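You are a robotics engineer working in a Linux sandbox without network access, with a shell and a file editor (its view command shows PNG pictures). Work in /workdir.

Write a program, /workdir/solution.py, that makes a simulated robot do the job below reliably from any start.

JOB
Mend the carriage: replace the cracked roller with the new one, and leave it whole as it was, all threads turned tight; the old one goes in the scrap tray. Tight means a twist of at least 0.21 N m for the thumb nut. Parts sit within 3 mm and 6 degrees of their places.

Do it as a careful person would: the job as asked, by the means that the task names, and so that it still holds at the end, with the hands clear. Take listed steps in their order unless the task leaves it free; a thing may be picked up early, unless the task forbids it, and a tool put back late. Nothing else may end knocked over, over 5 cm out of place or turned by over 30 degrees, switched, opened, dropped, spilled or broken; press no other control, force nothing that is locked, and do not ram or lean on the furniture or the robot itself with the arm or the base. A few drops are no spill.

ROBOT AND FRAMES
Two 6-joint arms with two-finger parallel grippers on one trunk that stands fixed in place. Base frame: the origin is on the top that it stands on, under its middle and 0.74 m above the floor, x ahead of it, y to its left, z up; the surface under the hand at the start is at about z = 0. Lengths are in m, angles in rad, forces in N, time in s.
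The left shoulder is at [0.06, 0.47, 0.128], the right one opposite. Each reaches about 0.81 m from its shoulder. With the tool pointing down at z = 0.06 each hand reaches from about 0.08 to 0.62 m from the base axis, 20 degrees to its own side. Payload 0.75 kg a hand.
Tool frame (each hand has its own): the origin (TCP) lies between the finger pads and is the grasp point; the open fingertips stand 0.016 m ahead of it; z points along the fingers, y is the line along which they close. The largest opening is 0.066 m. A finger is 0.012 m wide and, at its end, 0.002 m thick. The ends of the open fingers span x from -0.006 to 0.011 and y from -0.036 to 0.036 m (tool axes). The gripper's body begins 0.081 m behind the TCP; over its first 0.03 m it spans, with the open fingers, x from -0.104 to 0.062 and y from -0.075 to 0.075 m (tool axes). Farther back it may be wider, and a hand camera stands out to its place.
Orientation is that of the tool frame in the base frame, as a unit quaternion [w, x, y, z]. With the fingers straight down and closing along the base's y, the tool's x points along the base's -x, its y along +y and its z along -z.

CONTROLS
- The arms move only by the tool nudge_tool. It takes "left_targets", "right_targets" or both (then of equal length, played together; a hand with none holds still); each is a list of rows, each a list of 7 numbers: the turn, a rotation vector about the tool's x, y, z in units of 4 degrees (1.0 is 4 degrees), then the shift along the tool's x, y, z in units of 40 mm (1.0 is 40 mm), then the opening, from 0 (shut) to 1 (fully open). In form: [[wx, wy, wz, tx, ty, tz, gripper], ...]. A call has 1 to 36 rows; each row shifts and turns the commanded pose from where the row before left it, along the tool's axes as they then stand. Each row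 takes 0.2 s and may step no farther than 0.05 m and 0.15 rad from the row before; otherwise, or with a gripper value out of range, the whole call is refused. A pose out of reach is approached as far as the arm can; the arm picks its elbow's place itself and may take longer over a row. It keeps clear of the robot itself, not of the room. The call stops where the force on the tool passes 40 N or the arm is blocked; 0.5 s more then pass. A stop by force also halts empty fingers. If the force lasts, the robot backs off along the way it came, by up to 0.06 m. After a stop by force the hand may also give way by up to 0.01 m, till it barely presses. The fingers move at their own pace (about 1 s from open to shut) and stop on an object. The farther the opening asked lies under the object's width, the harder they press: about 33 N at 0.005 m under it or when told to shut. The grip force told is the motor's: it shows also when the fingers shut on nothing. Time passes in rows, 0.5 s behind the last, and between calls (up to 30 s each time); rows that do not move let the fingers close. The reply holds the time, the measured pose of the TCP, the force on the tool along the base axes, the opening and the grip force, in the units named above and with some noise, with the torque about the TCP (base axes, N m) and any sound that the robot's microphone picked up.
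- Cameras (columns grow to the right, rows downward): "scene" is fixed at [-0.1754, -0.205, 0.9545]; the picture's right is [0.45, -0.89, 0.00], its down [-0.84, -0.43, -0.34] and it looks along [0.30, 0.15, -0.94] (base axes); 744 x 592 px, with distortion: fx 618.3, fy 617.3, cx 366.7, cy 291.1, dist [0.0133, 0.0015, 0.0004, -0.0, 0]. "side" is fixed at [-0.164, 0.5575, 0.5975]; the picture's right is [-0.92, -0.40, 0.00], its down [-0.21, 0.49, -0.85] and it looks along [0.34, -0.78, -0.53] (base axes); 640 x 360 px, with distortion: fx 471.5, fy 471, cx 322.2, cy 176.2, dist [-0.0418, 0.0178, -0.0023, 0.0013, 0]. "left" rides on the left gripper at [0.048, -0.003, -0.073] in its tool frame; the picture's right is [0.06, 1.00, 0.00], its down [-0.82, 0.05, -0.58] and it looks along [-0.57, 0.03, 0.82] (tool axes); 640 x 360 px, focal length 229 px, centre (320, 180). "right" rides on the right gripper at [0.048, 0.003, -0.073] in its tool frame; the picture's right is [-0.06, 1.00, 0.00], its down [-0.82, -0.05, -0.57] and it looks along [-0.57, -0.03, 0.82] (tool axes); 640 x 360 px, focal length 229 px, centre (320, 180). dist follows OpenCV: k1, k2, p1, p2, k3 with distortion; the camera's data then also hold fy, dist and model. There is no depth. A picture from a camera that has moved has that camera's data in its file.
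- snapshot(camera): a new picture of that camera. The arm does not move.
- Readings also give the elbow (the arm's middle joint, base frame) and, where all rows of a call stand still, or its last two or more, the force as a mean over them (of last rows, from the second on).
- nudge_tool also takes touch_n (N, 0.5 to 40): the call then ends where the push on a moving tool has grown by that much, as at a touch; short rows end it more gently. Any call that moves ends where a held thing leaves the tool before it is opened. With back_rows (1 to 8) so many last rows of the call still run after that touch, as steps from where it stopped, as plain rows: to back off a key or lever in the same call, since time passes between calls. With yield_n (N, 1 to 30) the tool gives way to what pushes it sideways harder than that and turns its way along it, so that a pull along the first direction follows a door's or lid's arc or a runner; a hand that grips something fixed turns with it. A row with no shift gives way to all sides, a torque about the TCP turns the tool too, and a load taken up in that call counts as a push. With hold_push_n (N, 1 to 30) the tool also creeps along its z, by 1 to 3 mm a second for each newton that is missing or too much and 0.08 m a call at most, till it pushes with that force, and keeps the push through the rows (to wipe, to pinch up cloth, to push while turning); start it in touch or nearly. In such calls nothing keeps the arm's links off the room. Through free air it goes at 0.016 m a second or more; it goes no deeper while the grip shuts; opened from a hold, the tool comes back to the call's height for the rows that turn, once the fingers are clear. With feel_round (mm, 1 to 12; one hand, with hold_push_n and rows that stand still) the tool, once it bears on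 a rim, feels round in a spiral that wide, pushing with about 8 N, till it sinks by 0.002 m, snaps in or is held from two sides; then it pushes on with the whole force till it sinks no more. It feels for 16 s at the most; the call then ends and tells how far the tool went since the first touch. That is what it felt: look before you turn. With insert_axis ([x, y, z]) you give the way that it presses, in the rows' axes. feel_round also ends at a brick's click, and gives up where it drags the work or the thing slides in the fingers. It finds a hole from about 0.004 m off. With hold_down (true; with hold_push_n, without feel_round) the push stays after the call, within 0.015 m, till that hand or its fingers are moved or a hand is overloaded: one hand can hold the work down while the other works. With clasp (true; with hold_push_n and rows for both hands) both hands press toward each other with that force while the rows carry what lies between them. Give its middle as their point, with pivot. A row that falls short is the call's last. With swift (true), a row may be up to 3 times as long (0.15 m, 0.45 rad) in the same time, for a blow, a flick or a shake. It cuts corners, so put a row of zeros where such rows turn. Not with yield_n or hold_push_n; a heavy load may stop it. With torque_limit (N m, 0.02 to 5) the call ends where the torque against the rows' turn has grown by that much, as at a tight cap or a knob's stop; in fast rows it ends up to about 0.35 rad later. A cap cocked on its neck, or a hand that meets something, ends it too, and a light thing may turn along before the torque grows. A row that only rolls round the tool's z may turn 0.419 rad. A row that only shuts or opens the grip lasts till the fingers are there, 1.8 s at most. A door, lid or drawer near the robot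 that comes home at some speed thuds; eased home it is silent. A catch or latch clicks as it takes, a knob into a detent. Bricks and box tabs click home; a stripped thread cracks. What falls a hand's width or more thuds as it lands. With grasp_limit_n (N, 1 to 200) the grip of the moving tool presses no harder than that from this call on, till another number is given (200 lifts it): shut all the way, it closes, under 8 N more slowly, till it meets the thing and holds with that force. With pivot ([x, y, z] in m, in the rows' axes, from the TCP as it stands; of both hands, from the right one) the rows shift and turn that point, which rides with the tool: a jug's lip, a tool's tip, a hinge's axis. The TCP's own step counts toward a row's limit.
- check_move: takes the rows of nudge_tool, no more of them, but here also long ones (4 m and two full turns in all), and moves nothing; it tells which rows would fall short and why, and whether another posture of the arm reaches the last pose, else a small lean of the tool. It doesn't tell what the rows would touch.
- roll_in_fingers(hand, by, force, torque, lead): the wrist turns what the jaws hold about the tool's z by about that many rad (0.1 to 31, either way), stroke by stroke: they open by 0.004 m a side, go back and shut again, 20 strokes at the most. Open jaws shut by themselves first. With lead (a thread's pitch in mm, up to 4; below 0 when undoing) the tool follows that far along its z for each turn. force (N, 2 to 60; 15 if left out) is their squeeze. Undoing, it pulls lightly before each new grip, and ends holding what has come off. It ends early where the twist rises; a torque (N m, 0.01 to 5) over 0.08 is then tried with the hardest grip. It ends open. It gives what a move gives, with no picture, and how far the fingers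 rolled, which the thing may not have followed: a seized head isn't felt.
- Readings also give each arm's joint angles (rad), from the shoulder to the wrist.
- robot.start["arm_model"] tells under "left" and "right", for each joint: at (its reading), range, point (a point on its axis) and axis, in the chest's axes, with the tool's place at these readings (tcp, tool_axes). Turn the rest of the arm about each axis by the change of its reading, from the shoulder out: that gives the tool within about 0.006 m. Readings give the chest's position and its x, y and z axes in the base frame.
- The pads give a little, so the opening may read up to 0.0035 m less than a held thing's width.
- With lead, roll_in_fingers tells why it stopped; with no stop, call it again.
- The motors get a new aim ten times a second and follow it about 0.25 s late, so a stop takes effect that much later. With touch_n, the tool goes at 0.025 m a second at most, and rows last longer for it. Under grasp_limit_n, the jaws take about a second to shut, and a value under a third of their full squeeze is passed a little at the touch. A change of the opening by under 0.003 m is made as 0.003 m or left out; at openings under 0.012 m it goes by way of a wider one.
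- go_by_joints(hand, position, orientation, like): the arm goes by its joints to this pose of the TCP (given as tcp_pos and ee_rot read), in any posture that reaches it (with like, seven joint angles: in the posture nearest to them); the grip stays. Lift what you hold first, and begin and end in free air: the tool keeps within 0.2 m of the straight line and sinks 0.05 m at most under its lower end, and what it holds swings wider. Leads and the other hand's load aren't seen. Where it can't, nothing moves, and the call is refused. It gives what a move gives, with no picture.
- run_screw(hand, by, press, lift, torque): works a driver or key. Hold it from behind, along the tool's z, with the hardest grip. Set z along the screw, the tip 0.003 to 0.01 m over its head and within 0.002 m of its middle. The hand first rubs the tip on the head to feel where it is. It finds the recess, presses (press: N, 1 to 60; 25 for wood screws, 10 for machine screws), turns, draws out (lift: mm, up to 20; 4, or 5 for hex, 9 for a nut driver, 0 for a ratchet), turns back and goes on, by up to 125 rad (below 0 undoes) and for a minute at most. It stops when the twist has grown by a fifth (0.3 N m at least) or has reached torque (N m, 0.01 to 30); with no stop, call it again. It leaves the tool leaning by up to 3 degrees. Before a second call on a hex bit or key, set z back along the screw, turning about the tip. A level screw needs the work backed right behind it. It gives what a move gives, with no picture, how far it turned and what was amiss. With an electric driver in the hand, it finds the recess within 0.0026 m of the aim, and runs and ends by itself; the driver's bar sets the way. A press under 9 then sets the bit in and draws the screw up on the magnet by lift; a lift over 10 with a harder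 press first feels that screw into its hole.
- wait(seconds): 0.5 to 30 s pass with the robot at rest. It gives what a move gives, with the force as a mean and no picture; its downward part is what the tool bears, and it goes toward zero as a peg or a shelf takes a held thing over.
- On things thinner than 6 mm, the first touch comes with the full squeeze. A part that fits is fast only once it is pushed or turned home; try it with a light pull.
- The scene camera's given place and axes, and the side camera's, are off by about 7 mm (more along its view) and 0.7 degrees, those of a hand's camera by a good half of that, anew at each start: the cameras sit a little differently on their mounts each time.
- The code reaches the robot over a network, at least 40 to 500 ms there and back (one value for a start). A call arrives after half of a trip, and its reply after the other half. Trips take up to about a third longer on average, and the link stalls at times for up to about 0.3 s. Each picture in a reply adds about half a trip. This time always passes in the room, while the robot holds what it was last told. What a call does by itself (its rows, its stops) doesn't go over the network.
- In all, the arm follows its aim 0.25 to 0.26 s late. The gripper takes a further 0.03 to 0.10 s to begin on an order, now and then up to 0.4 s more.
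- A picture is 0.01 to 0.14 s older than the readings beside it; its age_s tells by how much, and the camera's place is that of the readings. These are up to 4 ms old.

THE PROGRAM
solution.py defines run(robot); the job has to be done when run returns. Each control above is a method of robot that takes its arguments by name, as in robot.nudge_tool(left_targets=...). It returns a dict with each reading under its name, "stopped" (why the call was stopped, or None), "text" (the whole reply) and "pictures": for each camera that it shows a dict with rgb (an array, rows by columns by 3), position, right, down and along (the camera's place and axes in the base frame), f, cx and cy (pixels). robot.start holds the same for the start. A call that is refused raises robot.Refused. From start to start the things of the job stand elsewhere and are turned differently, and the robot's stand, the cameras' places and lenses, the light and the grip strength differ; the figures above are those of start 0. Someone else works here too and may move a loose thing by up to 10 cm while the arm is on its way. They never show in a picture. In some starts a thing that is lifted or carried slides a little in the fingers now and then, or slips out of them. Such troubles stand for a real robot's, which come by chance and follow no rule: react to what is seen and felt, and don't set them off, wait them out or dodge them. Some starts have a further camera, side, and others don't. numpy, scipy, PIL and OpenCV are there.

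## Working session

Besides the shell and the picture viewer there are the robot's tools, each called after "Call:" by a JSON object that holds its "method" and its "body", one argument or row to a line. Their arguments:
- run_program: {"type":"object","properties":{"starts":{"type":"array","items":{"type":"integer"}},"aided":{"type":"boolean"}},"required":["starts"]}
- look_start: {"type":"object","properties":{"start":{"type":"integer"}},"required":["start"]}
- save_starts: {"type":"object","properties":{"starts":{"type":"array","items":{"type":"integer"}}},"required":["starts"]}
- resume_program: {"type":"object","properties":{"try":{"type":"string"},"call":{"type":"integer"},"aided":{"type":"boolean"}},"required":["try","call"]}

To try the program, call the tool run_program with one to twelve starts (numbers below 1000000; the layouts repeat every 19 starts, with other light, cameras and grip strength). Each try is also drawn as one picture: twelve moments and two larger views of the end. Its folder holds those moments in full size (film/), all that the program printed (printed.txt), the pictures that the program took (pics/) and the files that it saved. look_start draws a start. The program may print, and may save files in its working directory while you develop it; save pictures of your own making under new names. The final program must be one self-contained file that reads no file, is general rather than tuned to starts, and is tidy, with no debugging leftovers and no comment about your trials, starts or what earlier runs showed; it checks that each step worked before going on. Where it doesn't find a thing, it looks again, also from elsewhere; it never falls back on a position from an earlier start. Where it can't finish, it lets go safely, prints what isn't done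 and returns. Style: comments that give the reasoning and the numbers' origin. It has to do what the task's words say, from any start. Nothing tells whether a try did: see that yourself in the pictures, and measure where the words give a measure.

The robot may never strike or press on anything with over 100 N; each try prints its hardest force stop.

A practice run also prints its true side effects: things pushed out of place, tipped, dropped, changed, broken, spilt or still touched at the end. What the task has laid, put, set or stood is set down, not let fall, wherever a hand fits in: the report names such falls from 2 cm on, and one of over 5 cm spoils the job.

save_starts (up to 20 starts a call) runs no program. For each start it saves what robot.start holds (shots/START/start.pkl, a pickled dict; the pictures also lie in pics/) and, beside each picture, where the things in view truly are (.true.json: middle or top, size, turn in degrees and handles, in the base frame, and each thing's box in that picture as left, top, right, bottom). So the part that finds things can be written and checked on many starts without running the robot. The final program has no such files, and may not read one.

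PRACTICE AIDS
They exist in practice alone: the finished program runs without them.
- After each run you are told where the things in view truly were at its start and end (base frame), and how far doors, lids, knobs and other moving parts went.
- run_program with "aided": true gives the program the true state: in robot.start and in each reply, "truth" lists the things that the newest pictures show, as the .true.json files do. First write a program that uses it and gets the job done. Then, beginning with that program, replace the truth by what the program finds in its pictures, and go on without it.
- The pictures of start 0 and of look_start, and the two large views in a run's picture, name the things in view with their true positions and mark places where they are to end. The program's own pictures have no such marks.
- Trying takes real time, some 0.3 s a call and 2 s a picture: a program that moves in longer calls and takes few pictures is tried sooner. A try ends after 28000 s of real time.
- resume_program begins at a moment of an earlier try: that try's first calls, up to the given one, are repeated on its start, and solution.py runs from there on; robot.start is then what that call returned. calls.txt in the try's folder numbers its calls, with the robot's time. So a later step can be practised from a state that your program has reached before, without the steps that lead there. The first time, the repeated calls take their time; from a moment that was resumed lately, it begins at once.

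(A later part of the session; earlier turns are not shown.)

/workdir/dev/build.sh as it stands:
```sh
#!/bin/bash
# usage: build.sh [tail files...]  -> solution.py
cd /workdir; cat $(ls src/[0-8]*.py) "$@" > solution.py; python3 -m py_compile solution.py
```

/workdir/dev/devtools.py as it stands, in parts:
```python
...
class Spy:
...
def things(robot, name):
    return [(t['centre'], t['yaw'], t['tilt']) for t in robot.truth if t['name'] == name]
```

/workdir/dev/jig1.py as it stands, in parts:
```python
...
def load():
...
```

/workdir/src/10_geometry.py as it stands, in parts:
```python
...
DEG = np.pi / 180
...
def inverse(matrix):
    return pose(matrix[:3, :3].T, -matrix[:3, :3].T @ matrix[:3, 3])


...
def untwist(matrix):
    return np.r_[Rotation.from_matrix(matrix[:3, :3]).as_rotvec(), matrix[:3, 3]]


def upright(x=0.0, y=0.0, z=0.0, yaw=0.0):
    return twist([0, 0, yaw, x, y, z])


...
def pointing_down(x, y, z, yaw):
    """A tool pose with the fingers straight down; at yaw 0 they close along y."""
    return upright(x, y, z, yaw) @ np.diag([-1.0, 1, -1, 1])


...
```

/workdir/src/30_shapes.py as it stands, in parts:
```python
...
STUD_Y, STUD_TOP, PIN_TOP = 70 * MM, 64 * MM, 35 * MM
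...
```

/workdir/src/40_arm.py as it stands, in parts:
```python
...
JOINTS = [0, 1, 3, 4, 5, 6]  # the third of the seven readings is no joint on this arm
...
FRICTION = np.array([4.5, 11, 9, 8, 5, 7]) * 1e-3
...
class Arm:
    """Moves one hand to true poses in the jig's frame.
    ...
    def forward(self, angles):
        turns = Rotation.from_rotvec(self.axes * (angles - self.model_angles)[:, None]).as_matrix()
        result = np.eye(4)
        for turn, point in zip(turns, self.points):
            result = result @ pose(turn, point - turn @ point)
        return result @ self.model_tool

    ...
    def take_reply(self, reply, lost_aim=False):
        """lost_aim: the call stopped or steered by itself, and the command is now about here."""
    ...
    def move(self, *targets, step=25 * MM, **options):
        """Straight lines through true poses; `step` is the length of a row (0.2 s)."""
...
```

```bash
cd /workdir; cat dev/devtools.py dev/exp1.py; cat mont.py; cat runs/005_start0/printed.txt | head -150
```

```text
# ---- development helpers (not part of the final program)
import pickle, time
np.set_printoptions(suppress=True, precision=2, linewidth=200)
class Spy:
    def __init__(self, robot):
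        self._r = robot; self.start = robot.start; self.Refused = robot.Refused; self.n = 0; self.last = robot.start; self.truth = robot.start.get('truth')
    def __getattr__(self, name):
        f = getattr(self._r, name)
        def call(**kw):
            r = f(**kw); self.n += 1
            if 'truth' in r: self.truth = r['truth']
            if 't' in r: self.last = r
            if name in ('roll_in_fingers',) or r.get('stopped') or 'feel_round' in kw or 'sound' in r.get('text','') or 'heard' in r.get('text',''):
                extra = {k: v for k, v in r.items() if k not in self.start and k not in ('truth', 'pictures', 'text') and 'allow a turn' not in k}
                print(f"   [{self.n}] {name}", {k: v for k, v in kw.items() if 'targets' not in k}, '->', r.get('stopped'), extra, 't', r.get('t'))
            return r
        return call
def mm(v): return np.round(np.asarray(v) * 1000, 1)
def tilt(T): return np.round(np.degrees(T[:2, 2] * np.sign(T[2, 2])), 1)
def state(arm, tag=''):
    T = arm.tool
    print(f"[{arm.robot.n}] {tag} {arm.side} tcp {mm(T[:3,3])} tilt {tilt(T)} yaw {np.degrees(yaw_of(T)):.1f} open {arm.opening*1000:.1f} F {arm.force} t {arm.robot.last['t']}")
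def draw(picture, fits, name):
    im = np.ascontiguousarray(cv2.resize(picture.rgb[..., ::-1], None, fx=2, fy=2, interpolation=cv2.INTER_CUBIC).clip(0, 255).astype(np.uint8))
    for fit in fits:
        if fit is not None and fit.count:
            for u, c in zip(fit.seen, fit.close):
                cv2.circle(im, tuple(np.round(u * 2 + .5).astype(int)), 1, (0, 0, 255) if c else (255, 0, 255), -1)
    cv2.imwrite(name, im)
def things(robot, name):
    return [(t['centre'], t['yaw'], t['tilt']) for t in robot.truth if t['name'] == name]
def run(robot):
    robot = Spy(robot)
    C = np.array(things(robot, 'cup deck')[0][0])
    jig = upright(C[0] + 0.008, C[1] - 0.008, 0)
    bench = Bench()
    arms = {s: Arm(robot, side, jig) for s, side in ((1, 'left'), (-1, 'right'))}
    for s, arm in arms.items():
        arm.calibrate_mount(Picture(robot.start['pictures'][arm.side]))
        arm.move(pointing_down(0.03, s * 0.27, 0.22, -s * 0.8))
    arm = arms[-1]; s = -1
    def look(tag, part=None, guess=None):
        before = arm.tool
        p = bench.look(arm); d = untwist(inverse(before) @ arm.tool)
        state(arm, tag); print('      placed', p.placed, p.fit.count, round(p.fit.share, 2), 'innov', np.degrees(d[:3]), mm(d[3:]))
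        f = None
        if part:
            f = bench.measure(arm, p, part, part.where() if guess is None else guess, [3 * DEG, 3 * DEG, 1e-4, 3 * MM, 3 * MM, 3 * MM], (10, 6, 4, 3, 2))
            print('      part', mm(f.pose[:3, 3]), tilt(f.pose), 'in hand', mm((inverse(arm.tool) @ f.pose)[:3, 3]), f.count, round(f.share, 2))
        draw(p, [p.fit, f], f'v{robot.n:03d}.jpg')
        return p, f
    arm.move(pointing_down(0, s * 0.05, 0.17, -s * np.pi / 2))
    p, _ = look('first'); print(arm.calibrate_mount(p), mm((arm.mount @ inverse(STATED_MOUNT[arm.side]))[:3, 3]), np.degrees(arm.state[:6]), mm(arm.state[6:9]))
    arm.move(pointing_down(-0.02, s * 0.05, 0.14, 0)); look('second'); print(np.degrees(arm.state[:6]), mm(arm.state[6:9]))
    nut = bench.nuts[s]
    T = pointing_down(0, s * STUD_Y, 0.076, -s * np.pi / 2)
    arm.grip = 0.044
    arm.move(raised(T, 0.025)); look('above', nut)
    play = arm.play
    def noisy(*a, **k):
        r = play(*a, **k); state(arm, '  step'); return r
    arm.play = noisy
    print(arm.settle(raised(T, 0.025))); look('settled', nut)
    arm.move(T, step=8 * MM); print(arm.settle(T)); look('down', nut)
    arm.set_grip(0.0); look('shut', nut)
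    for k in range(4):
        r = robot.roll_in_fingers(hand=arm.side, by=-12, force=40, lead=-1.0); arm.take_reply(r, True); 
        if k == 0: print(r['text'])
        look('rolled', nut, upright(0, s * STUD_Y, max(NUT_SEAT, arm.tool[2, 3] - 0.019)))
        print(things(robot, 'thumb nut'), things(robot, 'carriage chassis'))
        if r['stopped']: break
import cv2, numpy as np, sys
def mont(files,out,cols=3,scale=1.0,crop=None):
    ims=[]
    for f in files:
        im=cv2.imread(f) if isinstance(f,str) else f.copy()
        if crop: im=im[crop[1]:crop[3],crop[0]:crop[2]]
        if scale!=1: im=cv2.resize(im,None,fx=scale,fy=scale,interpolation=cv2.INTER_CUBIC if scale>1 else cv2.INTER_AREA)
        im=np.ascontiguousarray(im)
        if isinstance(f,str): cv2.putText(im,f.split('/')[-1][:-4],(5,16),0,0.5,(0,255,255),1)
        ims.append(im)
    h=max(i.shape[0] for i in ims); w=max(i.shape[1] for i in ims)
    ims=[cv2.copyMakeBorder(i,0,h-i.shape[0],0,w-i.shape[1],cv2.BORDER_CONSTANT) for i in ims]
    while len(ims)%cols: ims.append(ims[0]*0)
    cv2.imwrite(out,np.vstack([np.hstack(ims[i:i+cols]) for i in range(0,len(ims),cols)]))
if __name__=='__main__':
    mont(sys.argv[4:],sys.argv[1],int(sys.argv[2]),float(sys.argv[3]))
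[4] first right tcp [  7.3 -62.8 166.7] tilt [ 2.9 -0.2] yaw 91.4 open 66.0 F [-0.6 -4.5 -0.9] t 9.8
      placed True 234 0.9 innov [-3.62 -1.45 -1.23] [13.1 -6.2 -2.6]
True [ 0.6 -1.6 -6.5] [-1.14 -0.18 -0.12  3.81 -0.03 -1.86] [189.4  66.4  -0.2]
[6] second right tcp [-19.3 -49.3 138. ] tilt [0.  0.6] yaw -0.2 open 66.0 F [ 0.5 -1.5  0.6] t 15.4
      placed True 182 0.91 innov [ 0.18  0.13 -0.05] [-0.4  0.6 -0.7]
[-1.3  -0.2  -0.14  3.84  0.21 -2.17] [190.2  64.9  -0.2]
[8] above right tcp [ -4.1 -70.4 101.5] tilt [ 0.9 -0.7] yaw 90.1 open 44.0 F [0.2 4.4 0. ] t 20.5
      placed True 169 0.89 innov [-0.01 -0.05 -0.09] [ 0.3 -0.1 -0.2]
      part [ -0.4 -71.9  61. ] [ 0.1 -4.8] in hand [ 2.1 -4.4 40.4] 31 0.39
[9]   step right tcp [  2.4 -69.5 103.1] tilt [-0.7  0.4] yaw 89.6 open 44.0 F [-0.7 -4.  -0.1] t 22.5
[10]   step right tcp [ -1.8 -69.  102.2] tilt [0.6 0.5] yaw 89.4 open 44.0 F [-1.2 -2.3 -0.1] t 23.8
[11]   step right tcp [  1.8 -69.9 101.9] tilt [-0.3  0.7] yaw 89.6 open 44.0 F [ 0.1 -0.5  0.3] t 25.2
[12]   step right tcp [ -2.1 -71.   99.5] tilt [0.8 1.4] yaw 89.4 open 44.0 F [-1.8 -2.9 -0.3] t 26.5
[13]   step right tcp [  2.4 -71.   99.5] tilt [-1.  -0.2] yaw 90.5 open 44.0 F [ 0.9  4.6 -0.6] t 27.7
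[14]   step right tcp [ -3.5 -70.   99.9] tilt [ 0.7 -0.5] yaw 90.2 open 44.0 F [ 0.5  1.3 -1.4] t 29.0
[15]   step right tcp [  2.1 -70.2 105.1] tilt [-0.7 -0.1] yaw 89.9 open 44.0 F [-1.2 -3.9  0. ] t 30.3
[16]   step right tcp [ -1.4 -68.5 101.1] tilt [ 0.5 -0.1] yaw 89.6 open 44.0 F [-0.1 -2.7  0.2] t 31.6
False
[17] settled right tcp [ -1.3 -68.6 101.2] tilt [ 0.5 -0. ] yaw 89.6 open 44.0 F [-0.1 -2.7  0.2] t 31.6
      placed True 166 0.88 innov [ 0.    0.06 -0.02] [ 0.2 -0.1 -0.2]
      part [ -0.2 -70.4  57.2] [0.6 0.5] in hand [ 1.8 -1.5 44. ] 52 0.81
[18]   step right tcp [  2.5 -70.7  73.9] tilt [-0.6 -0.1] yaw 90.5 open 44.0 F [-0.4  0.4  0.3] t 34.3
[19]   step right tcp [ -2.5 -71.3  74.5] tilt [ 0.6 -0.1] yaw 90.1 open 44.0 F [1.2 4.6 0.5] t 35.7
[20]   step right tcp [  1.6 -70.2  75.1] tilt [-0.6 -0.4] yaw 90.5 open 44.0 F [ 0.9  3.2 -0.8] t 37.0
[21]   step right tcp [ -1.2 -70.6  75.2] tilt [ 0.4 -0.2] yaw 90.3 open 44.0 F [-0.3  1.  -1.4] t 38.4
[22]   step right tcp [  1.9 -69.8  75.7] tilt [-0.6 -0.5] yaw 90.5 open 44.0 F [0.6 0.8 0.2] t 39.7
[23]   step right tcp [ -3. -71.  76.] tilt [ 0.8 -0.2] yaw 90.2 open 44.0 F [ 1.2  0.7 -0.1] t 40.9
[24]   step right tcp [  3.5 -67.7  79. ] tilt [-0.8 -0.7] yaw 89.8 open 44.0 F [-1.1 -2.2  0.6] t 42.3
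[25]   step right tcp [ -2.  -71.6  74.6] tilt [0.8 0.1] yaw 90.4 open 44.0 F [-0.4  0.6  1. ] t 43.6
[26]   step right tcp [  2.3 -70.2  74.1] tilt [-0.6 -0.2] yaw 90.8 open 44.0 F [ 0.5  2.9 -0.7] t 44.9
False
[27] down right tcp [  2.7 -70.4  74.5] tilt [-0.6 -0.2] yaw 90.8 open 44.0 F [ 0.5  2.9 -0.7] t 44.9
      placed True 144 0.89 innov [ 0.03 -0.01 -0.05] [ 0.2 -0.4 -0.4]
      part [ -0.1 -69.1  55.9] [-0.1 -1.6] in hand [-1.3  3.  18.7] 56 0.69
[28]   step right tcp [ -0.3 -69.6  74.9] tilt [-0.5 -0.3] yaw 91.1 open 27.0 F [-0.7  2.1 -0.1] t 47.2
[29] shut right tcp [  0.1 -69.6  74.8] tilt [-0.5 -0.3] yaw 91.1 open 27.0 F [-0.7  2.1 -0.1] t 47.2
      placed True 88 0.77 innov [ 0.07  0.03 -0.05] [-0.  -0.4  0.1]
      part [  0.3 -69.7  56.8] [-0.6  0.1] in hand [ 0.2  0.  18. ] 42 0.89
   [30] roll_in_fingers {'hand': 'right', 'by': -12, 'force': 40, 'lead': -1.0} -> None {'left_mean force': [0.11, 0.02, -0.02], 'right_mean force': [0.1, -0.17, 0.05], 'fingers rolled': -10.297, 'strokes': 4} t 113.6
t: 113.6
left_tcp_pos: [0.2235, 0.324, 0.2193]
left_ee_rot: [0.0, 0.388, 0.921, -0.008]
left_contact_force: [-0.1, 0.3, -0.2]
left_mean force: [0.11, 0.02, -0.02]
left_torque: [0.02, 0.0, 0.01]
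left_opening: 0.066
left_grasp_force: 0.1
left_joint angles: [0.717, -0.466, 0.0, 2.049, 0.014, 1.555, -0.082]
left_elbow: [-0.0009, 0.5239, 0.4229]
right_tcp_pos: [0.1912, -0.0052, 0.0756]
right_ee_rot: [0.017, 0.878, 0.477, 0.033]
right_contact_force: [-0.8, 0.4, -1.0]
right_mean force: [0.1, -0.17, 0.05]
right_torque: [0.0, 0.0, 0.0]
right_opening: 0.066
right_grasp_force: 0.0
right_joint angles: [1.325, 0.487, 0.0, 1.391, -0.075, 1.244, -2.789]
right_elbow: [0.1071, -0.283, 0.365]
chest position: [0.0001, 0.0001, 0.128]
chest axes: [[1.0, 0.0, 0.0], [0.0, 1.0, 0.0], [0.0, 0.0, 1.0]]
fingers rolled: -10.297
strokes: 4
[31] rolled right tcp [  0.2 -69.3  77.9] tilt [-0.6 -1. ] yaw -122.9 open 66.0 F [-0.8  0.4 -1. ] t 113.6
      placed True 84 0.91 innov [ 0.17 -0.15  0.  ] [ 1.   0.1 -0.1]
      part [ -0.1 -70.1  58.8] [-0.8  0.3] in hand [-1.3  0.2 19.1] 61 0.76
[([0.19, 0.13, 0.065], -90.0, 0), ([0.19, -0.01, 0.067], 134.0, 0)] [([0.19, 0.06, 0.035], -90.0, 0)]
   [32] roll_in_fingers {'hand': 'right', 'by': -12, 'force': 40, 'lead': -1.0} -> None {'left_mean force': [0.0, -0.07, 0.02], 'right_mean force': [-0.02, 0.13, -0.58], 'fingers rolled': -12.008, 'strokes': 5} t 187.4
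[33] rolled right tcp [ -1.5 -71.4  76.5] tilt [-0.  -0.7] yaw -156.9 open 61.2 F [-0.5 -0.6  0.1] t 187.4
      placed True 61 0.66 innov [-0.07 -0.11  0.06] [ 1.  -0.1 -0.6]
      part [ -2.4 -70.9  58.8] [3.9 1.6] in hand [-0.7 -0.7 17.7] 58 0.73
[([0.189, 0.13, 0.065], -90.0, 0), ([0.19, -0.01, 0.068], 99.0, 0)] [([0.19, 0.06, 0.035], -90.0, 0)]
   [34] roll_in_fingers {'hand': 'right', 'by': -12, 'force': 40, 'lead': -1.0} -> None {'left_mean force': [0.1, 0.0, 0.02], 'right_mean force': [0.2, 0.9, 0.25], 'fingers rolled': -12.008, 'strokes': 5} t 259.7
[35] rolled right tcp [ -0.3 -70.7  78.8] tilt [ 0.  -0.6] yaw 77.2 open 41.3 F [0.2 2.3 0.5] t 259.7
      placed True 108 0.86 innov [-0.05  0.09  0.03] [ 0.3 -0.1 -0.1]
      part [  0.6 -67.6  60.8] [-0.7 -4.7] in hand [-3.  -0.3 18.1] 60 0.76
[([0.19, 0.13, 0.065], -90.0, 0), ([0.19, -0.01, 0.07], 62.0, 0)] [([0.19, 0.06, 0.035], -90.0, 0)]
   [36] roll_in_fingers {'hand': 'right', 'by': -12, 'force': 40, 'lead': -1.0} -> None {'left_mean force': [0.09, 0.06, 0.11], 'right_mean force': [0.16, 1.14, 0.49], 'fingers rolled': -12.008, 'strokes': 5} t 315.6
[37] rolled right tcp [ -0.7 -71.2  84. ] tilt [-0.  -0.3] yaw -137.9 open 41.3 F [0.7 1.1 0. ] t 315.6
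      placed True 81 0.92 innov [ 0.2  -0.08 -0.14] [ 1.   0.5 -0.2]
      part [ -1.6 -71.7  59.5] [2.6 2.8] in hand [-1.1 -0.2 24.5] 60 0.75
[([0.19, 0.13, 0.065], -90.0, 0), ([0.19, -0.01, 0.069], 26.0, 0)] [([0.19, 0.06, 0.035], -90.0, 0)]
```

View /workdir/start0/pics/000_scene.png

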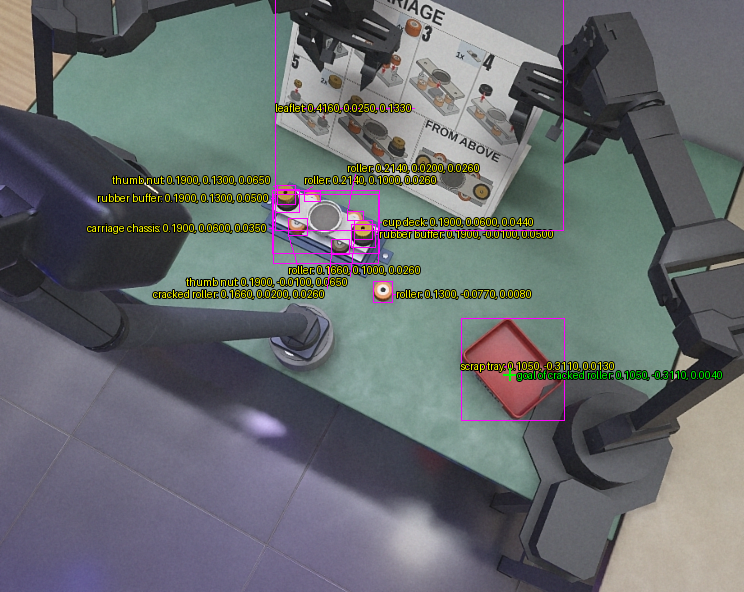

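```bash
cd /workdir; ls runs/005_start0; python3 mont.py view/a.png 2 0.6 runs/005_start0/v008.jpg runs/005_start0/v027.jpg runs/005_start0/v029.jpg runs/005_start0/v037.jpg
```

```text
calls.txt
film
film.png
pics
printed.txt
solution.py
v004.jpg
v006.jpg
v008.jpg
v017.jpg
v027.jpg
v029.jpg
v031.jpg
v033.jpg
v035.jpg
v037.jpg
```

View /workdir/view/a.png

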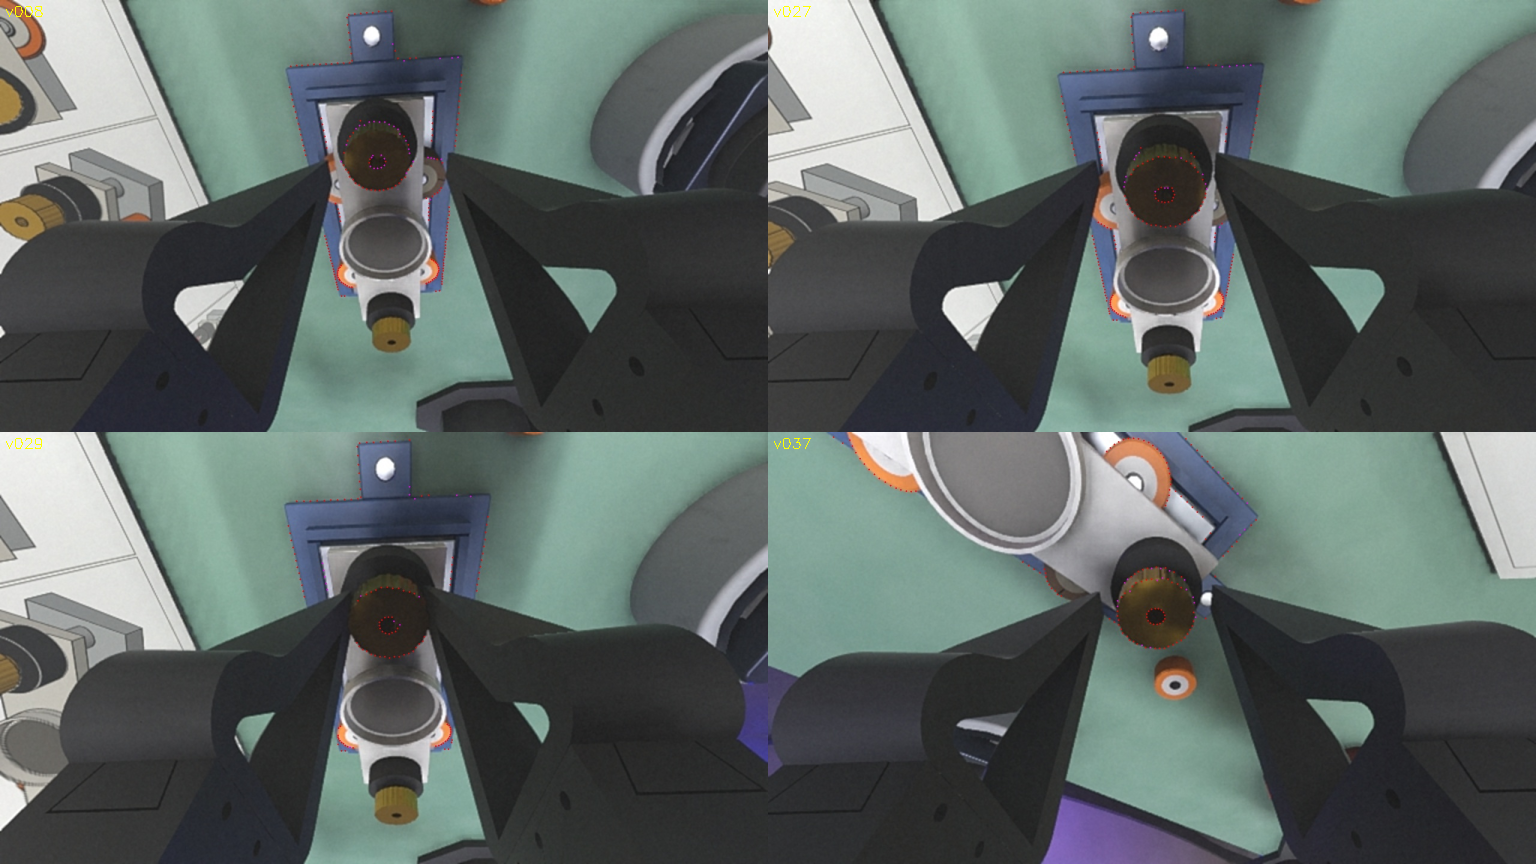

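```bash
cd /workdir; cat > dev/exp2.py <<'EOF'
def run(robot):
    robot = Spy(robot); t0 = time.time()
    C = np.array(things(robot, 'cup deck')[0][0])
    jig = upright(C[0], C[1], 0)
    arms = {s: Arm(robot, side, jig) for s, side in ((1, 'left'), (-1, 'right'))}
    for s, arm in arms.items():
        arm.move(pointing_down(0.03, s * 0.27, 0.22, -s * 0.8))
    arm = arms[-1]; s = -1
    arm.move(pointing_down(0, s * STUD_Y, 0.13, -s * np.pi / 2))
    log = []
    def go(aims, tag):
        rows = []; aim = arm.aim
        for a in aims:
            step = untwist(inverse(arm.forward(aim)) @ arm.forward(a)); aim = a
            rows.append([*step[:3] / (4 * DEG), *step[3:] / 0.04, 1.0])
        r = robot.nudge_tool(right_targets=np.array(rows).tolist())
        arm.take_reply(r); arm.aim = aim
        log.append((tag, aim.copy(), arm.angles.copy(), r['t'], arm.force, np.array(r['right_joint angles'])[JOINTS]))
    base = arm.aim.copy()
    ramp_ = np.r_[np.arange(0, 24, 2), np.arange(24, -24, -2), np.arange(-24, 1, 2)] * 1e-3
    for v in ramp_:
        go([base + v * np.array([1, 1, -1, 1, 1, 1])], 'ramp')
    rng = np.random.default_rng(0)
    for name, amp, hold in (('dither1', 1.6, 1), ('dither2', 1.6, 2), ('dither3', 2.5, 2)):
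        for k in range(8):
            c = base + rng.normal(size=6) * 0.006
            n = 16
            go([c + FRICTION * amp * (1 - i / n) * (-1) ** i for i in range(n + 1) for _ in range(hold)], name)
    for k in range(8):
        c = base + rng.normal(size=6) * 0.006
        go([c - 0.03] * 2 + [c - 0.03 * u for u in (0.7, 0.4, 0.2, 0.1, 0.05, 0)], 'oneside')
        go([c], 'rest')
    pickle.dump(log, open('log.pkl', 'wb'))
    print('real', time.time() - t0, 'sim', robot.last['t'])
EOF
dev/build.sh dev/devtools.py dev/exp2.py
```

```text
(no output)
```

Call:
{"method": "run_program", "body": {
  "starts": [0,3,5],
  "aided": true
}}

```text
start 0: the program ran to its end; ended at 251 s after 92 calls; force stops 0; side effects: none; picture: runs/006_start0/film.png
truly, at the start (base frame, m): roller middle [0.166, 0.1, 0.026], turned -90.0 degrees; roller middle [0.214, 0.1, 0.026], turned -90.0 degrees; roller middle [0.13, -0.077, 0.008], turned -24.0 degrees; roller middle [0.214, 0.02, 0.026], turned -90.0 degrees; cup deck middle [0.19, 0.06, 0.044], turned -90.0 degrees; rubber buffer middle [0.19, 0.13, 0.05], turned -90.0 degrees; rubber buffer middle [0.19, -0.01, 0.05], turned -90.0 degrees; thumb nut middle [0.19, 0.13, 0.065], turned -90.0 degrees; thumb nut middle [0.19, -0.01, 0.065], turned -90.0 degrees; cracked roller middle [0.166, 0.02, 0.026], turned -90.0 degrees; w scrap top [0.105, -0.311, 0.004], turned -115.0 degrees; leaflet middle [0.416, 0.025, 0.133], turned -94.0 degrees; carriage chassis middle [0.19, 0.06, 0.035], turned -90.0 degrees; scrap tray middle [0.105, -0.311, 0.013], turned -115.0 degrees
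truly, at the end (base frame, m): roller middle [0.166, 0.1, 0.026], turned -90.0 degrees; roller middle [0.214, 0.1, 0.026], turned -90.0 degrees; roller middle [0.13, -0.077, 0.008], turned -24.0 degrees; roller middle [0.214, 0.02, 0.026], turned -90.0 degrees; cup deck middle [0.19, 0.06, 0.044], turned -90.0 degrees; rubber buffer middle [0.19, 0.13, 0.05], turned -90.0 degrees; rubber buffer middle [0.19, -0.01, 0.05], turned -90.0 degrees; thumb nut middle [0.19, 0.13, 0.065], turned -90.0 degrees; thumb nut middle [0.19, -0.01, 0.065], turned -90.0 degrees; cracked roller middle [0.166, 0.02, 0.026], turned -90.0 degrees; w scrap top [0.105, -0.311, 0.004], turned -115.0 degrees; carriage chassis middle [0.19, 0.06, 0.035], turned -90.0 degrees; leaflet middle [0.416, 0.025, 0.133], turned -94.0 degrees; scrap tray middle [0.105, -0.311, 0.013], turned -115.0 degrees
real 245.75318694114685 sim 250.9

start 3: the program ran to its end; ended at 249 s after 92 calls; force stops 0; side effects: none; picture: runs/006_start3/film.png
truly, at the start (base frame, m): roller middle [0.166, 0.1, 0.026], turned -90.0 degrees; roller middle [0.214, 0.1, 0.026], turned -90.0 degrees; roller middle [0.082, 0.03, 0.008], turned 119.0 degrees; roller middle [0.214, 0.02, 0.026], turned -90.0 degrees; cup deck middle [0.19, 0.06, 0.044], turned -90.0 degrees; rubber buffer middle [0.19, 0.13, 0.05], turned -90.0 degrees; rubber buffer middle [0.19, -0.01, 0.05], turned -90.0 degrees; thumb nut middle [0.19, 0.13, 0.065], turned -90.0 degrees; thumb nut middle [0.19, -0.01, 0.065], turned -90.0 degrees; cracked roller middle [0.166, 0.02, 0.026], turned -90.0 degrees; w scrap top [0.118, -0.182, 0.004], turned 141.0 degrees; leaflet middle [0.435, 0.177, 0.133], turned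 -103.0 degrees; carriage chassis middle [0.19, 0.06, 0.035], turned -90.0 degrees; scrap tray middle [0.118, -0.182, 0.013], turned 141.0 degrees
truly, at the end (base frame, m): roller middle [0.166, 0.1, 0.026], turned -90.0 degrees; roller middle [0.214, 0.1, 0.026], turned -90.0 degrees; roller middle [0.082, 0.03, 0.008], turned 119.0 degrees; roller middle [0.214, 0.02, 0.026], turned -90.0 degrees; cup deck middle [0.19, 0.06, 0.044], turned -90.0 degrees; rubber buffer middle [0.19, 0.13, 0.05], turned -90.0 degrees; rubber buffer middle [0.19, -0.01, 0.05], turned -90.0 degrees; thumb nut middle [0.19, 0.13, 0.065], turned -90.0 degrees; thumb nut middle [0.19, -0.01, 0.065], turned -90.0 degrees; cracked roller middle [0.166, 0.02, 0.026], turned -90.0 degrees; w scrap top [0.118, -0.182, 0.004], turned 141.0 degrees; carriage chassis middle [0.19, 0.06, 0.035], turned -90.0 degrees; scrap tray middle [0.118, -0.182, 0.013], turned 141.0 degrees; leaflet middle [0.435, 0.177, 0.133], turned -103.0 degrees
real 245.81343412399292 sim 249.0

start 5: the program ran to its end; ended at 238 s after 92 calls; force stops 0; side effects: none; picture: runs/006_start5/film.png
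truly, at the start (base frame, m): roller middle [0.166, 0.05, 0.026], turned -90.0 degrees; roller middle [0.214, 0.05, 0.026], turned -90.0 degrees; roller middle [0.173, -0.246, 0.008], turned -166.0 degrees; roller middle [0.214, -0.03, 0.026], turned -90.0 degrees; cup deck middle [0.19, 0.01, 0.044], turned -90.0 degrees; rubber buffer middle [0.19, 0.08, 0.05], turned -90.0 degrees; rubber buffer middle [0.19, -0.06, 0.05], turned -90.0 degrees; thumb nut middle [0.19, 0.08, 0.065], turned -90.0 degrees; thumb nut middle [0.19, -0.06, 0.065], turned -90.0 degrees; cracked roller middle [0.166, -0.03, 0.026], turned -90.0 degrees; w scrap top [0.256, -0.372, 0.004], turned -90.0 degrees; leaflet middle [0.389, -0.004, 0.133], turned -79.0 degrees; carriage chassis middle [0.19, 0.01, 0.035], turned -90.0 degrees; scrap tray middle [0.256, -0.372, 0.013], turned -90.0 degrees; green measure body middle [0.28, -0.775, 0.048], turned -102.0 degrees
truly, at the end (base frame, m): roller middle [0.166, 0.05, 0.026], turned -90.0 degrees; roller middle [0.214, 0.05, 0.026], turned -90.0 degrees; roller middle [0.173, -0.246, 0.008], turned -166.0 degrees; roller middle [0.214, -0.03, 0.026], turned -90.0 degrees; cup deck middle [0.19, 0.01, 0.044], turned -90.0 degrees; rubber buffer middle [0.19, 0.08, 0.05], turned -90.0 degrees; rubber buffer middle [0.19, -0.06, 0.05], turned -90.0 degrees; thumb nut middle [0.19, 0.08, 0.065], turned -90.0 degrees; thumb nut middle [0.19, -0.06, 0.065], turned -90.0 degrees; cracked roller middle [0.166, -0.03, 0.026], turned -90.0 degrees; w scrap top [0.256, -0.372, 0.004], turned -90.0 degrees; carriage chassis middle [0.19, 0.01, 0.035], turned -90.0 degrees; leaflet middle [0.389, -0.004, 0.133], turned -79.0 degrees; scrap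 tray middle [0.256, -0.372, 0.013], turned -90.0 degrees
real 232.5605845451355 sim 237.7
```

```bash
cd /workdir; cat > dev/fric2.py <<'EOF'
import pickle, numpy as np
np.set_printoptions(suppress=True, precision=1, linewidth=220)
for S in (0,3,5):
    L = pickle.load(open(f'runs/006_start{S}/log.pkl','rb'))
    print('start',S)
    R=[l for l in L if l[0]=='ramp']
    a0=R[0][1]; 
    if S in (0,5):
      for j in range(6):
        print(j, ' '.join(f'{(l[2][j]-l[1][j])*1000:.0f}' for l in R))
    for tag in ('dither1','dither2','dither3','oneside','rest'):
        E=np.array([(l[2]-l[1])*1000 for l in L if l[0]==tag]); print(tag, E.mean(0), E.std(0))
EOF
python3 dev/fric2.py
```

```text
start 0
0 -4 -3 -3 -0 -2 -2 0 -1 -3 -2 -2 -2 -2 1 3 4 6 8 9 9 11 12 8 7 6 8 4 7 6 8 7 8 9 6 6 8 8 5 3 0 -1 -3 -5 -2 -4 -3 -3 -5 -6
1 -2 -3 4 2 1 -1 -3 1 -1 -5 -2 -2 -4 2 3 6 7 9 12 13 16 17 20 20 19 22 21 21 20 20 22 24 26 28 26 24 25 22 20 17 14 12 9 6 5 3 1 -0 -2
2 3 5 -7 -4 -5 -2 1 0 2 7 5 6 10 1 -2 -5 -7 -8 -11 -12 -7 -8 -8 -8 -4 -7 -6 -6 -7 -6 -10 -11 -14 -16 -14 -12 -11 -8 -6 -3 -1 1 3 5 4 3 5 6 7
3 -13 -15 -16 -17 -17 -15 -17 -11 -13 -14 -14 -14 -16 -14 -11 -9 -14 -13 -11 -9 -16 -14 -10 -12 -12 -9 -12 -14 -10 -11 -9 -13 -11 -9 -8 -13 -11 -13 -15 -13 -15 -17 -14 -18 -16 -16 -18 -12 -14
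4 3 -0 9 4 7 2 -0 5 4 -2 1 1 -3 2 7 10 5 4 7 8 4 5 8 7 2 7 5 4 7 7 10 6 9 11 10 5 6 3 3 6 4 3 5 1 4 2 -0 -1 -3
5 7 6 2 2 3 3 5 2 1 1 2 1 3 6 7 7 10 12 10 10 14 15 11 7 7 8 5 8 8 9 8 8 11 8 8 9 8 6 4 1 -1 -3 -5 -3 -2 -1 -2 -3 -4
dither1 [  0.8  12.9  -3.  -11.9   4.5   3.9] [1.6 2.3 4.7 1.3 3.4 2.8]
dither2 [  3.   15.   -7.3 -12.3   6.3   6.1] [1.6 3.6 4.3 0.9 3.7 1.5]
dither3 [  2.5  12.6  -3.8 -14.    4.5   4.7] [2.2 3.5 2.8 1.6 3.7 2.4]
oneside [ -3.2   3.  -11.9 -16.6   3.3   0.8] [0.7 2.2 4.1 1.6 2.3 1.5]
rest [ -3.    3.8 -11.9 -16.4   4.4   1.3] [0.7 2.1 3.7 1.8 2.7 1.9]
start 3
dither1 [  1.7   7.7  -2.6 -11.7   2.1   2.2] [1.5 3.  1.7 1.2 3.2 1.4]
dither2 [  3.    9.7  -4.9 -10.7   1.1   2.7] [0.6 2.1 1.6 1.2 1.3 1.4]
dither3 [  4.    9.8  -5.9 -10.6   4.1   4. ] [0.7 0.9 3.5 1.1 3.  2.2]
oneside [ -0.8  -2.1 -12.4 -14.2   3.8  -0.6] [1.  1.6 3.2 1.8 2.7 2.1]
rest [ -0.5  -1.6 -12.3 -14.    4.5  -0.4] [1.2 1.8 2.7 2.3 2.6 2.3]
start 5
0 -1 -4 -2 -2 -3 -3 -2 -2 -1 -2 -3 -5 -3 -1 1 3 5 6 4 5 5 2 4 2 5 6 4 5 3 3 5 4 4 5 6 7 5 3 1 -2 -3 -5 -6 -5 -5 -5 -6 -5 -2
1 3 4 2 2 2 0 0 0 1 4 6 4 2 4 7 9 11 14 16 18 19 21 23 24 24 25 26 28 28 31 28 29 30 29 28 29 23 22 20 17 15 12 10 8 6 5 2 4 3
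2 4 3 5 6 7 10 10 12 11 9 5 8 10 8 5 2 1 3 1 -2 0 -2 -1 -2 -1 -3 -3 -7 -8 -11 -7 -7 -8 -7 -9 -10 -3 -1 1 4 6 9 10 9 12 8 11 6 8
3 -19 -19 -21 -23 -17 -18 -20 -20 -22 -25 -16 -16 -18 -16 -14 -15 -13 -17 -14 -11 -13 -12 -13 -9 -18 -16 -12 -13 -12 -10 -18 -14 -13 -11 -18 -16 -13 -18 -15 -15 -18 -15 -17 -16 -21 -18 -18 -19 -21
4 5 6 4 2 1 -0 -2 -3 -1 -1 5 1 -1 1 3 0 2 -2 1 6 -3 3 1 2 0 2 3 6 7 9 3 3 6 6 8 11 -1 5 3 0 -3 -1 -2 1 -3 0 -2 5 1
5 13 10 8 7 5 4 6 5 6 5 3 1 1 3 5 8 10 12 10 11 11 9 12 9 9 11 8 9 8 8 12 11 11 12 11 12 9 8 7 3 1 -1 -3 -3 -2 -4 -4 -2 -2
dither1 [ -0.4  13.9   0.7 -15.2   2.5   4.1] [1.7 2.3 1.9 2.1 1.2 1.9]
dither2 [  0.1  15.6  -0.9 -15.8   2.6   5.6] [1.5 3.1 2.6 1.6 3.  1.7]
dither3 [ -0.7  15.3  -0.2 -12.6   0.8   4.8] [1.2 2.4 2.4 1.  2.  1.5]
oneside [ -4.5   4.6  -5.8 -15.3  -0.6  -0.7] [1.6 2.3 2.7 2.2 2.9 2.6]
rest [ -3.9   4.7  -5.4 -15.5  -0.5  -0.4] [1.8 2.4 3.1 2.5 2.9 3. ]
```

```bash
cd /workdir; cat > dev/fric3.py <<'EOF'
import pickle, numpy as np, sys
sys.path.insert(0,'.')
from solution import *
np.set_printoptions(suppress=True, precision=1, linewidth=220)
class R: pass
for S in (0,3,5):
    r=R(); r.start=pickle.load(open(f'shots/{S}/start.pkl','rb'))
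    arm=Arm(r,'right',upright())
    L = pickle.load(open(f'runs/006_start{S}/log.pkl','rb'))
    print('start',S, 'angles vs read', np.std([(l[2]-l[5])*1000 for l in L],0), np.mean([(l[2]-l[5])*1000 for l in L],0))
    for tag in ('dither1','dither2','dither3','oneside','rest'):
        E=np.array([(arm.forward(l[2])[:3,3]-arm.forward(l[1])[:3,3])*1000 for l in L if l[0]==tag]); print(tag, E.mean(0), E.std(0))
    if S==0:
        R_=[l for l in L if l[0]=='ramp']
        for j in range(6): print(j,' '.join(f'{(l[5][j]-R_[0][5][j])*1000:.0f}' for l in R_))
EOF
python3 dev/fric3.py
```

```text
start 0 angles vs read [0.7 0.9 1.3 0.9 1.3 1. ] [ 0.1 -0.6  0.8  0.1  0.2  0.2]
dither1 [ 1.8 -0.7 -5.3] [0.8 0.8 1.4]
dither2 [ 1.1  0.2 -5.1] [0.6 1.1 1.1]
dither3 [ 1.5 -0.5 -4.9] [0.9 0.7 2. ]
oneside [5.3 0.9 2.1] [0.4 0.6 0.7]
rest [5.  0.7 1.7] [0.4 0.5 0.6]
0 0 1 3 8 10 12 15 15 15 19 20 22 24 26 26 26 26 26 24 22 22 20 15 12 10 8 3 3 3 1 -2 -2 -4 -9 -11 -11 -13 -14 -14 -14 -14 -14 -13 -9 -7 -6 -4 -4 -4
1 0 2 9 9 9 11 11 14 16 16 18 21 21 25 25 25 25 25 25 25 25 25 23 23 21 21 18 16 12 11 11 11 9 9 9 4 2 2 0 0 -1 -1 -1 -1 -1 -1 -1 -1 0
2 0 0 -12 -12 -14 -14 -14 -14 -14 -16 -16 -16 -17 -21 -24 -24 -24 -24 -24 -23 -16 -16 -12 -10 -7 -7 -5 -2 2 2 2 2 4 4 4 7 11 11 14 14 14 14 14 12 11 7 5 5 4
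3 0 0 1 1 3 6 6 15 15 15 19 20 20 20 22 22 15 13 13 13 5 5 5 3 1 1 -4 -7 -7 -9 -9 -14 -16 -16 -16 -21 -21 -21 -23 -20 -20 -20 -16 -16 -13 -11 -9 -2 -2
4 0 0 11 7 9 7 7 14 14 14 16 18 20 21 25 25 18 16 14 14 7 7 7 4 0 0 -3 -5 -7 -7 -7 -12 -12 -12 -12 -19 -21 -21 -22 -17 -15 -15 -10 -10 -7 -7 -7 -5 -5
5 0 0 0 0 3 7 8 8 8 12 14 15 17 19 19 17 17 17 17 14 14 12 7 1 0 0 -5 -5 -7 -7 -11 -12 -12 -16 -19 -21 -23 -23 -23 -23 -23 -23 -23 -19 -18 -14 -12 -12 -11
start 3 angles vs read [0.7 0.9 1.1 0.7 1.3 1.1] [ 0.1 -1.   2.1 -0.1 -0.5  0.2]
dither1 [ 1.5 -0.2 -3. ] [0.7 0.7 1.5]
dither2 [ 0.9  0.7 -3.2] [0.3 0.4 0.7]
dither3 [ 0.3  0.5 -3. ] [0.5 0.7 1. ]
oneside [3.7 1.3 4.7] [0.4 0.5 0.6]
rest [3.5 1.2 4.4] [0.3 0.5 0.5]
start 5 angles vs read [0.8 0.8 1.1 1.  1.1 1.3] [-0.2  0.3 -0.8 -0.   0.5  0. ]
dither1 [ 2.8 -1.6 -6.3] [0.4 0.6 0.9]
dither2 [ 2.8 -1.3 -6.5] [0.4 0.7 1.1]
dither3 [ 2.6 -1.  -6.6] [0.5 0.7 1.1]
oneside [ 5.2  0.1 -0.3] [0.6 0.7 0.5]
rest [ 5.   0.1 -0.5] [0.5 0.7 0.5]
```

```bash
cd /workdir; python3 mont.py view/a.png 4 0.5 $(for s in 1 2 3 4 5 6 7 8 9 10 11 13; do echo shots/$s/pics/*scene.png; done); python3 - <<'EOF'
import pickle, json, glob, numpy as np
np.set_printoptions(suppress=True, precision=3, linewidth=220)
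s=pickle.load(open('shots/1/start.pkl','rb'))
print(np.array(s['arm_model']['right']['range']).T)
for S in [*range(12),*range(13,19)]:
    T={}
    for f in glob.glob(f'shots/{S}/pics/*.true.json'):
        d=json.load(open(f)); d=d if isinstance(d,list) else d.get('things',d)
        for t in d:
            if 'centre' in t and (t['name'] in('leaflet','scrap tray','cup deck') or (t['name']=='roller' and t['centre'][2]<0.012)): T[t['name']]=(t['centre'][:2],t['yaw'])
    print(S,*[f"{k[:4]} {T.get(k)}" for k in ('cup deck','roller','scrap tray','leaflet')])
EOF
```

```text
[[-3.054 -1.815  0.     0.035 -3.054 -1.833 -3.054]
 [ 3.054  1.222  0.     3.107  3.054  2.199  3.054]]
0 cup  ([0.19, 0.06], -90.0) roll ([0.13, -0.077], -24.0) scra ([0.105, -0.311], -115.0) leaf ([0.416, 0.025], -94.0)
1 cup  ([0.19, 0.06], -90.0) roll ([0.252, -0.097], -123.0) scra ([0.288, -0.245], -67.0) leaf ([0.46, 0.122], -74.0)
2 cup  ([0.19, 0.06], -90.0) roll ([0.134, -0.087], -109.0) scra ([0.064, -0.232], -61.0) leaf ([0.496, 0.018], -98.0)
3 cup  ([0.19, 0.06], -90.0) roll ([0.082, 0.03], 119.0) scra ([0.118, -0.182], 141.0) leaf ([0.435, 0.177], -103.0)
4 cup  ([0.19, 0.06], -90.0) roll ([0.297, 0.106], -116.0) scra ([0.261, -0.201], -92.0) leaf ([0.486, 0.034], -87.0)
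5 cup  ([0.19, 0.01], -90.0) roll ([0.173, -0.246], -166.0) scra ([0.256, -0.372], -90.0) leaf ([0.389, -0.004], -79.0)
6 cup  ([0.19, -0.04], -90.0) roll ([0.217, -0.223], 40.0) scra None leaf None
7 cup  ([0.19, 0.06], -90.0) roll ([0.064, 0.082], 132.0) scra ([0.32, -0.231], -60.0) leaf ([0.388, 0.172], -99.0)
8 cup  ([0.19, 0.06], -90.0) roll ([0.073, -0.182], -26.0) scra ([0.203, -0.267], -82.0) leaf ([0.436, 0.155], -83.0)
9 cup  ([0.19, 0.01], -90.0) roll ([0.148, -0.187], -180.0) scra ([0.298, -0.365], -82.0) leaf ([0.451, 0.085], -95.0)
10 cup  ([0.19, 0.06], -90.0) roll ([0.272, -0.041], -139.0) scra ([0.293, -0.305], -126.0) leaf ([0.444, 0.186], -93.0)
11 cup  ([0.19, 0.01], -90.0) roll ([0.277, -0.093], 71.0) scra ([0.099, -0.299], -122.0) leaf ([0.474, -0.108], -80.0)
13 cup  ([0.19, 0.06], -90.0) roll ([0.315, 0.182], -26.0) scra ([0.224, -0.179], 0.0) leaf ([0.516, 0.062], -88.0)
14 cup  ([0.19, -0.04], -90.0) roll ([0.3, -0.067], -153.0) scra ([0.129, -0.244], 74.0) leaf ([0.501, -0.107], -95.0)
15 cup  ([0.19, -0.04], -90.0) roll ([0.016, -0.139], 154.0) scra ([0.061, -0.267], 84.0) leaf None
16 cup  ([0.19, 0.06], -90.0) roll ([0.092, -0.122], -180.0) scra ([0.243, -0.176], 126.0) leaf ([0.46, -0.038], -94.0)
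17 cup  ([0.14, -0.04], -90.0) roll ([0.112, -0.251], -39.0) scra ([0.243, -0.29], -113.0) leaf ([0.417, 0.077], -85.0)
18 cup  ([0.19, 0.06], -90.0) roll ([0.081, -0.168], -70.0) scra ([0.215, -0.254], -94.0) leaf ([0.43, 0.164], -70.0)
```

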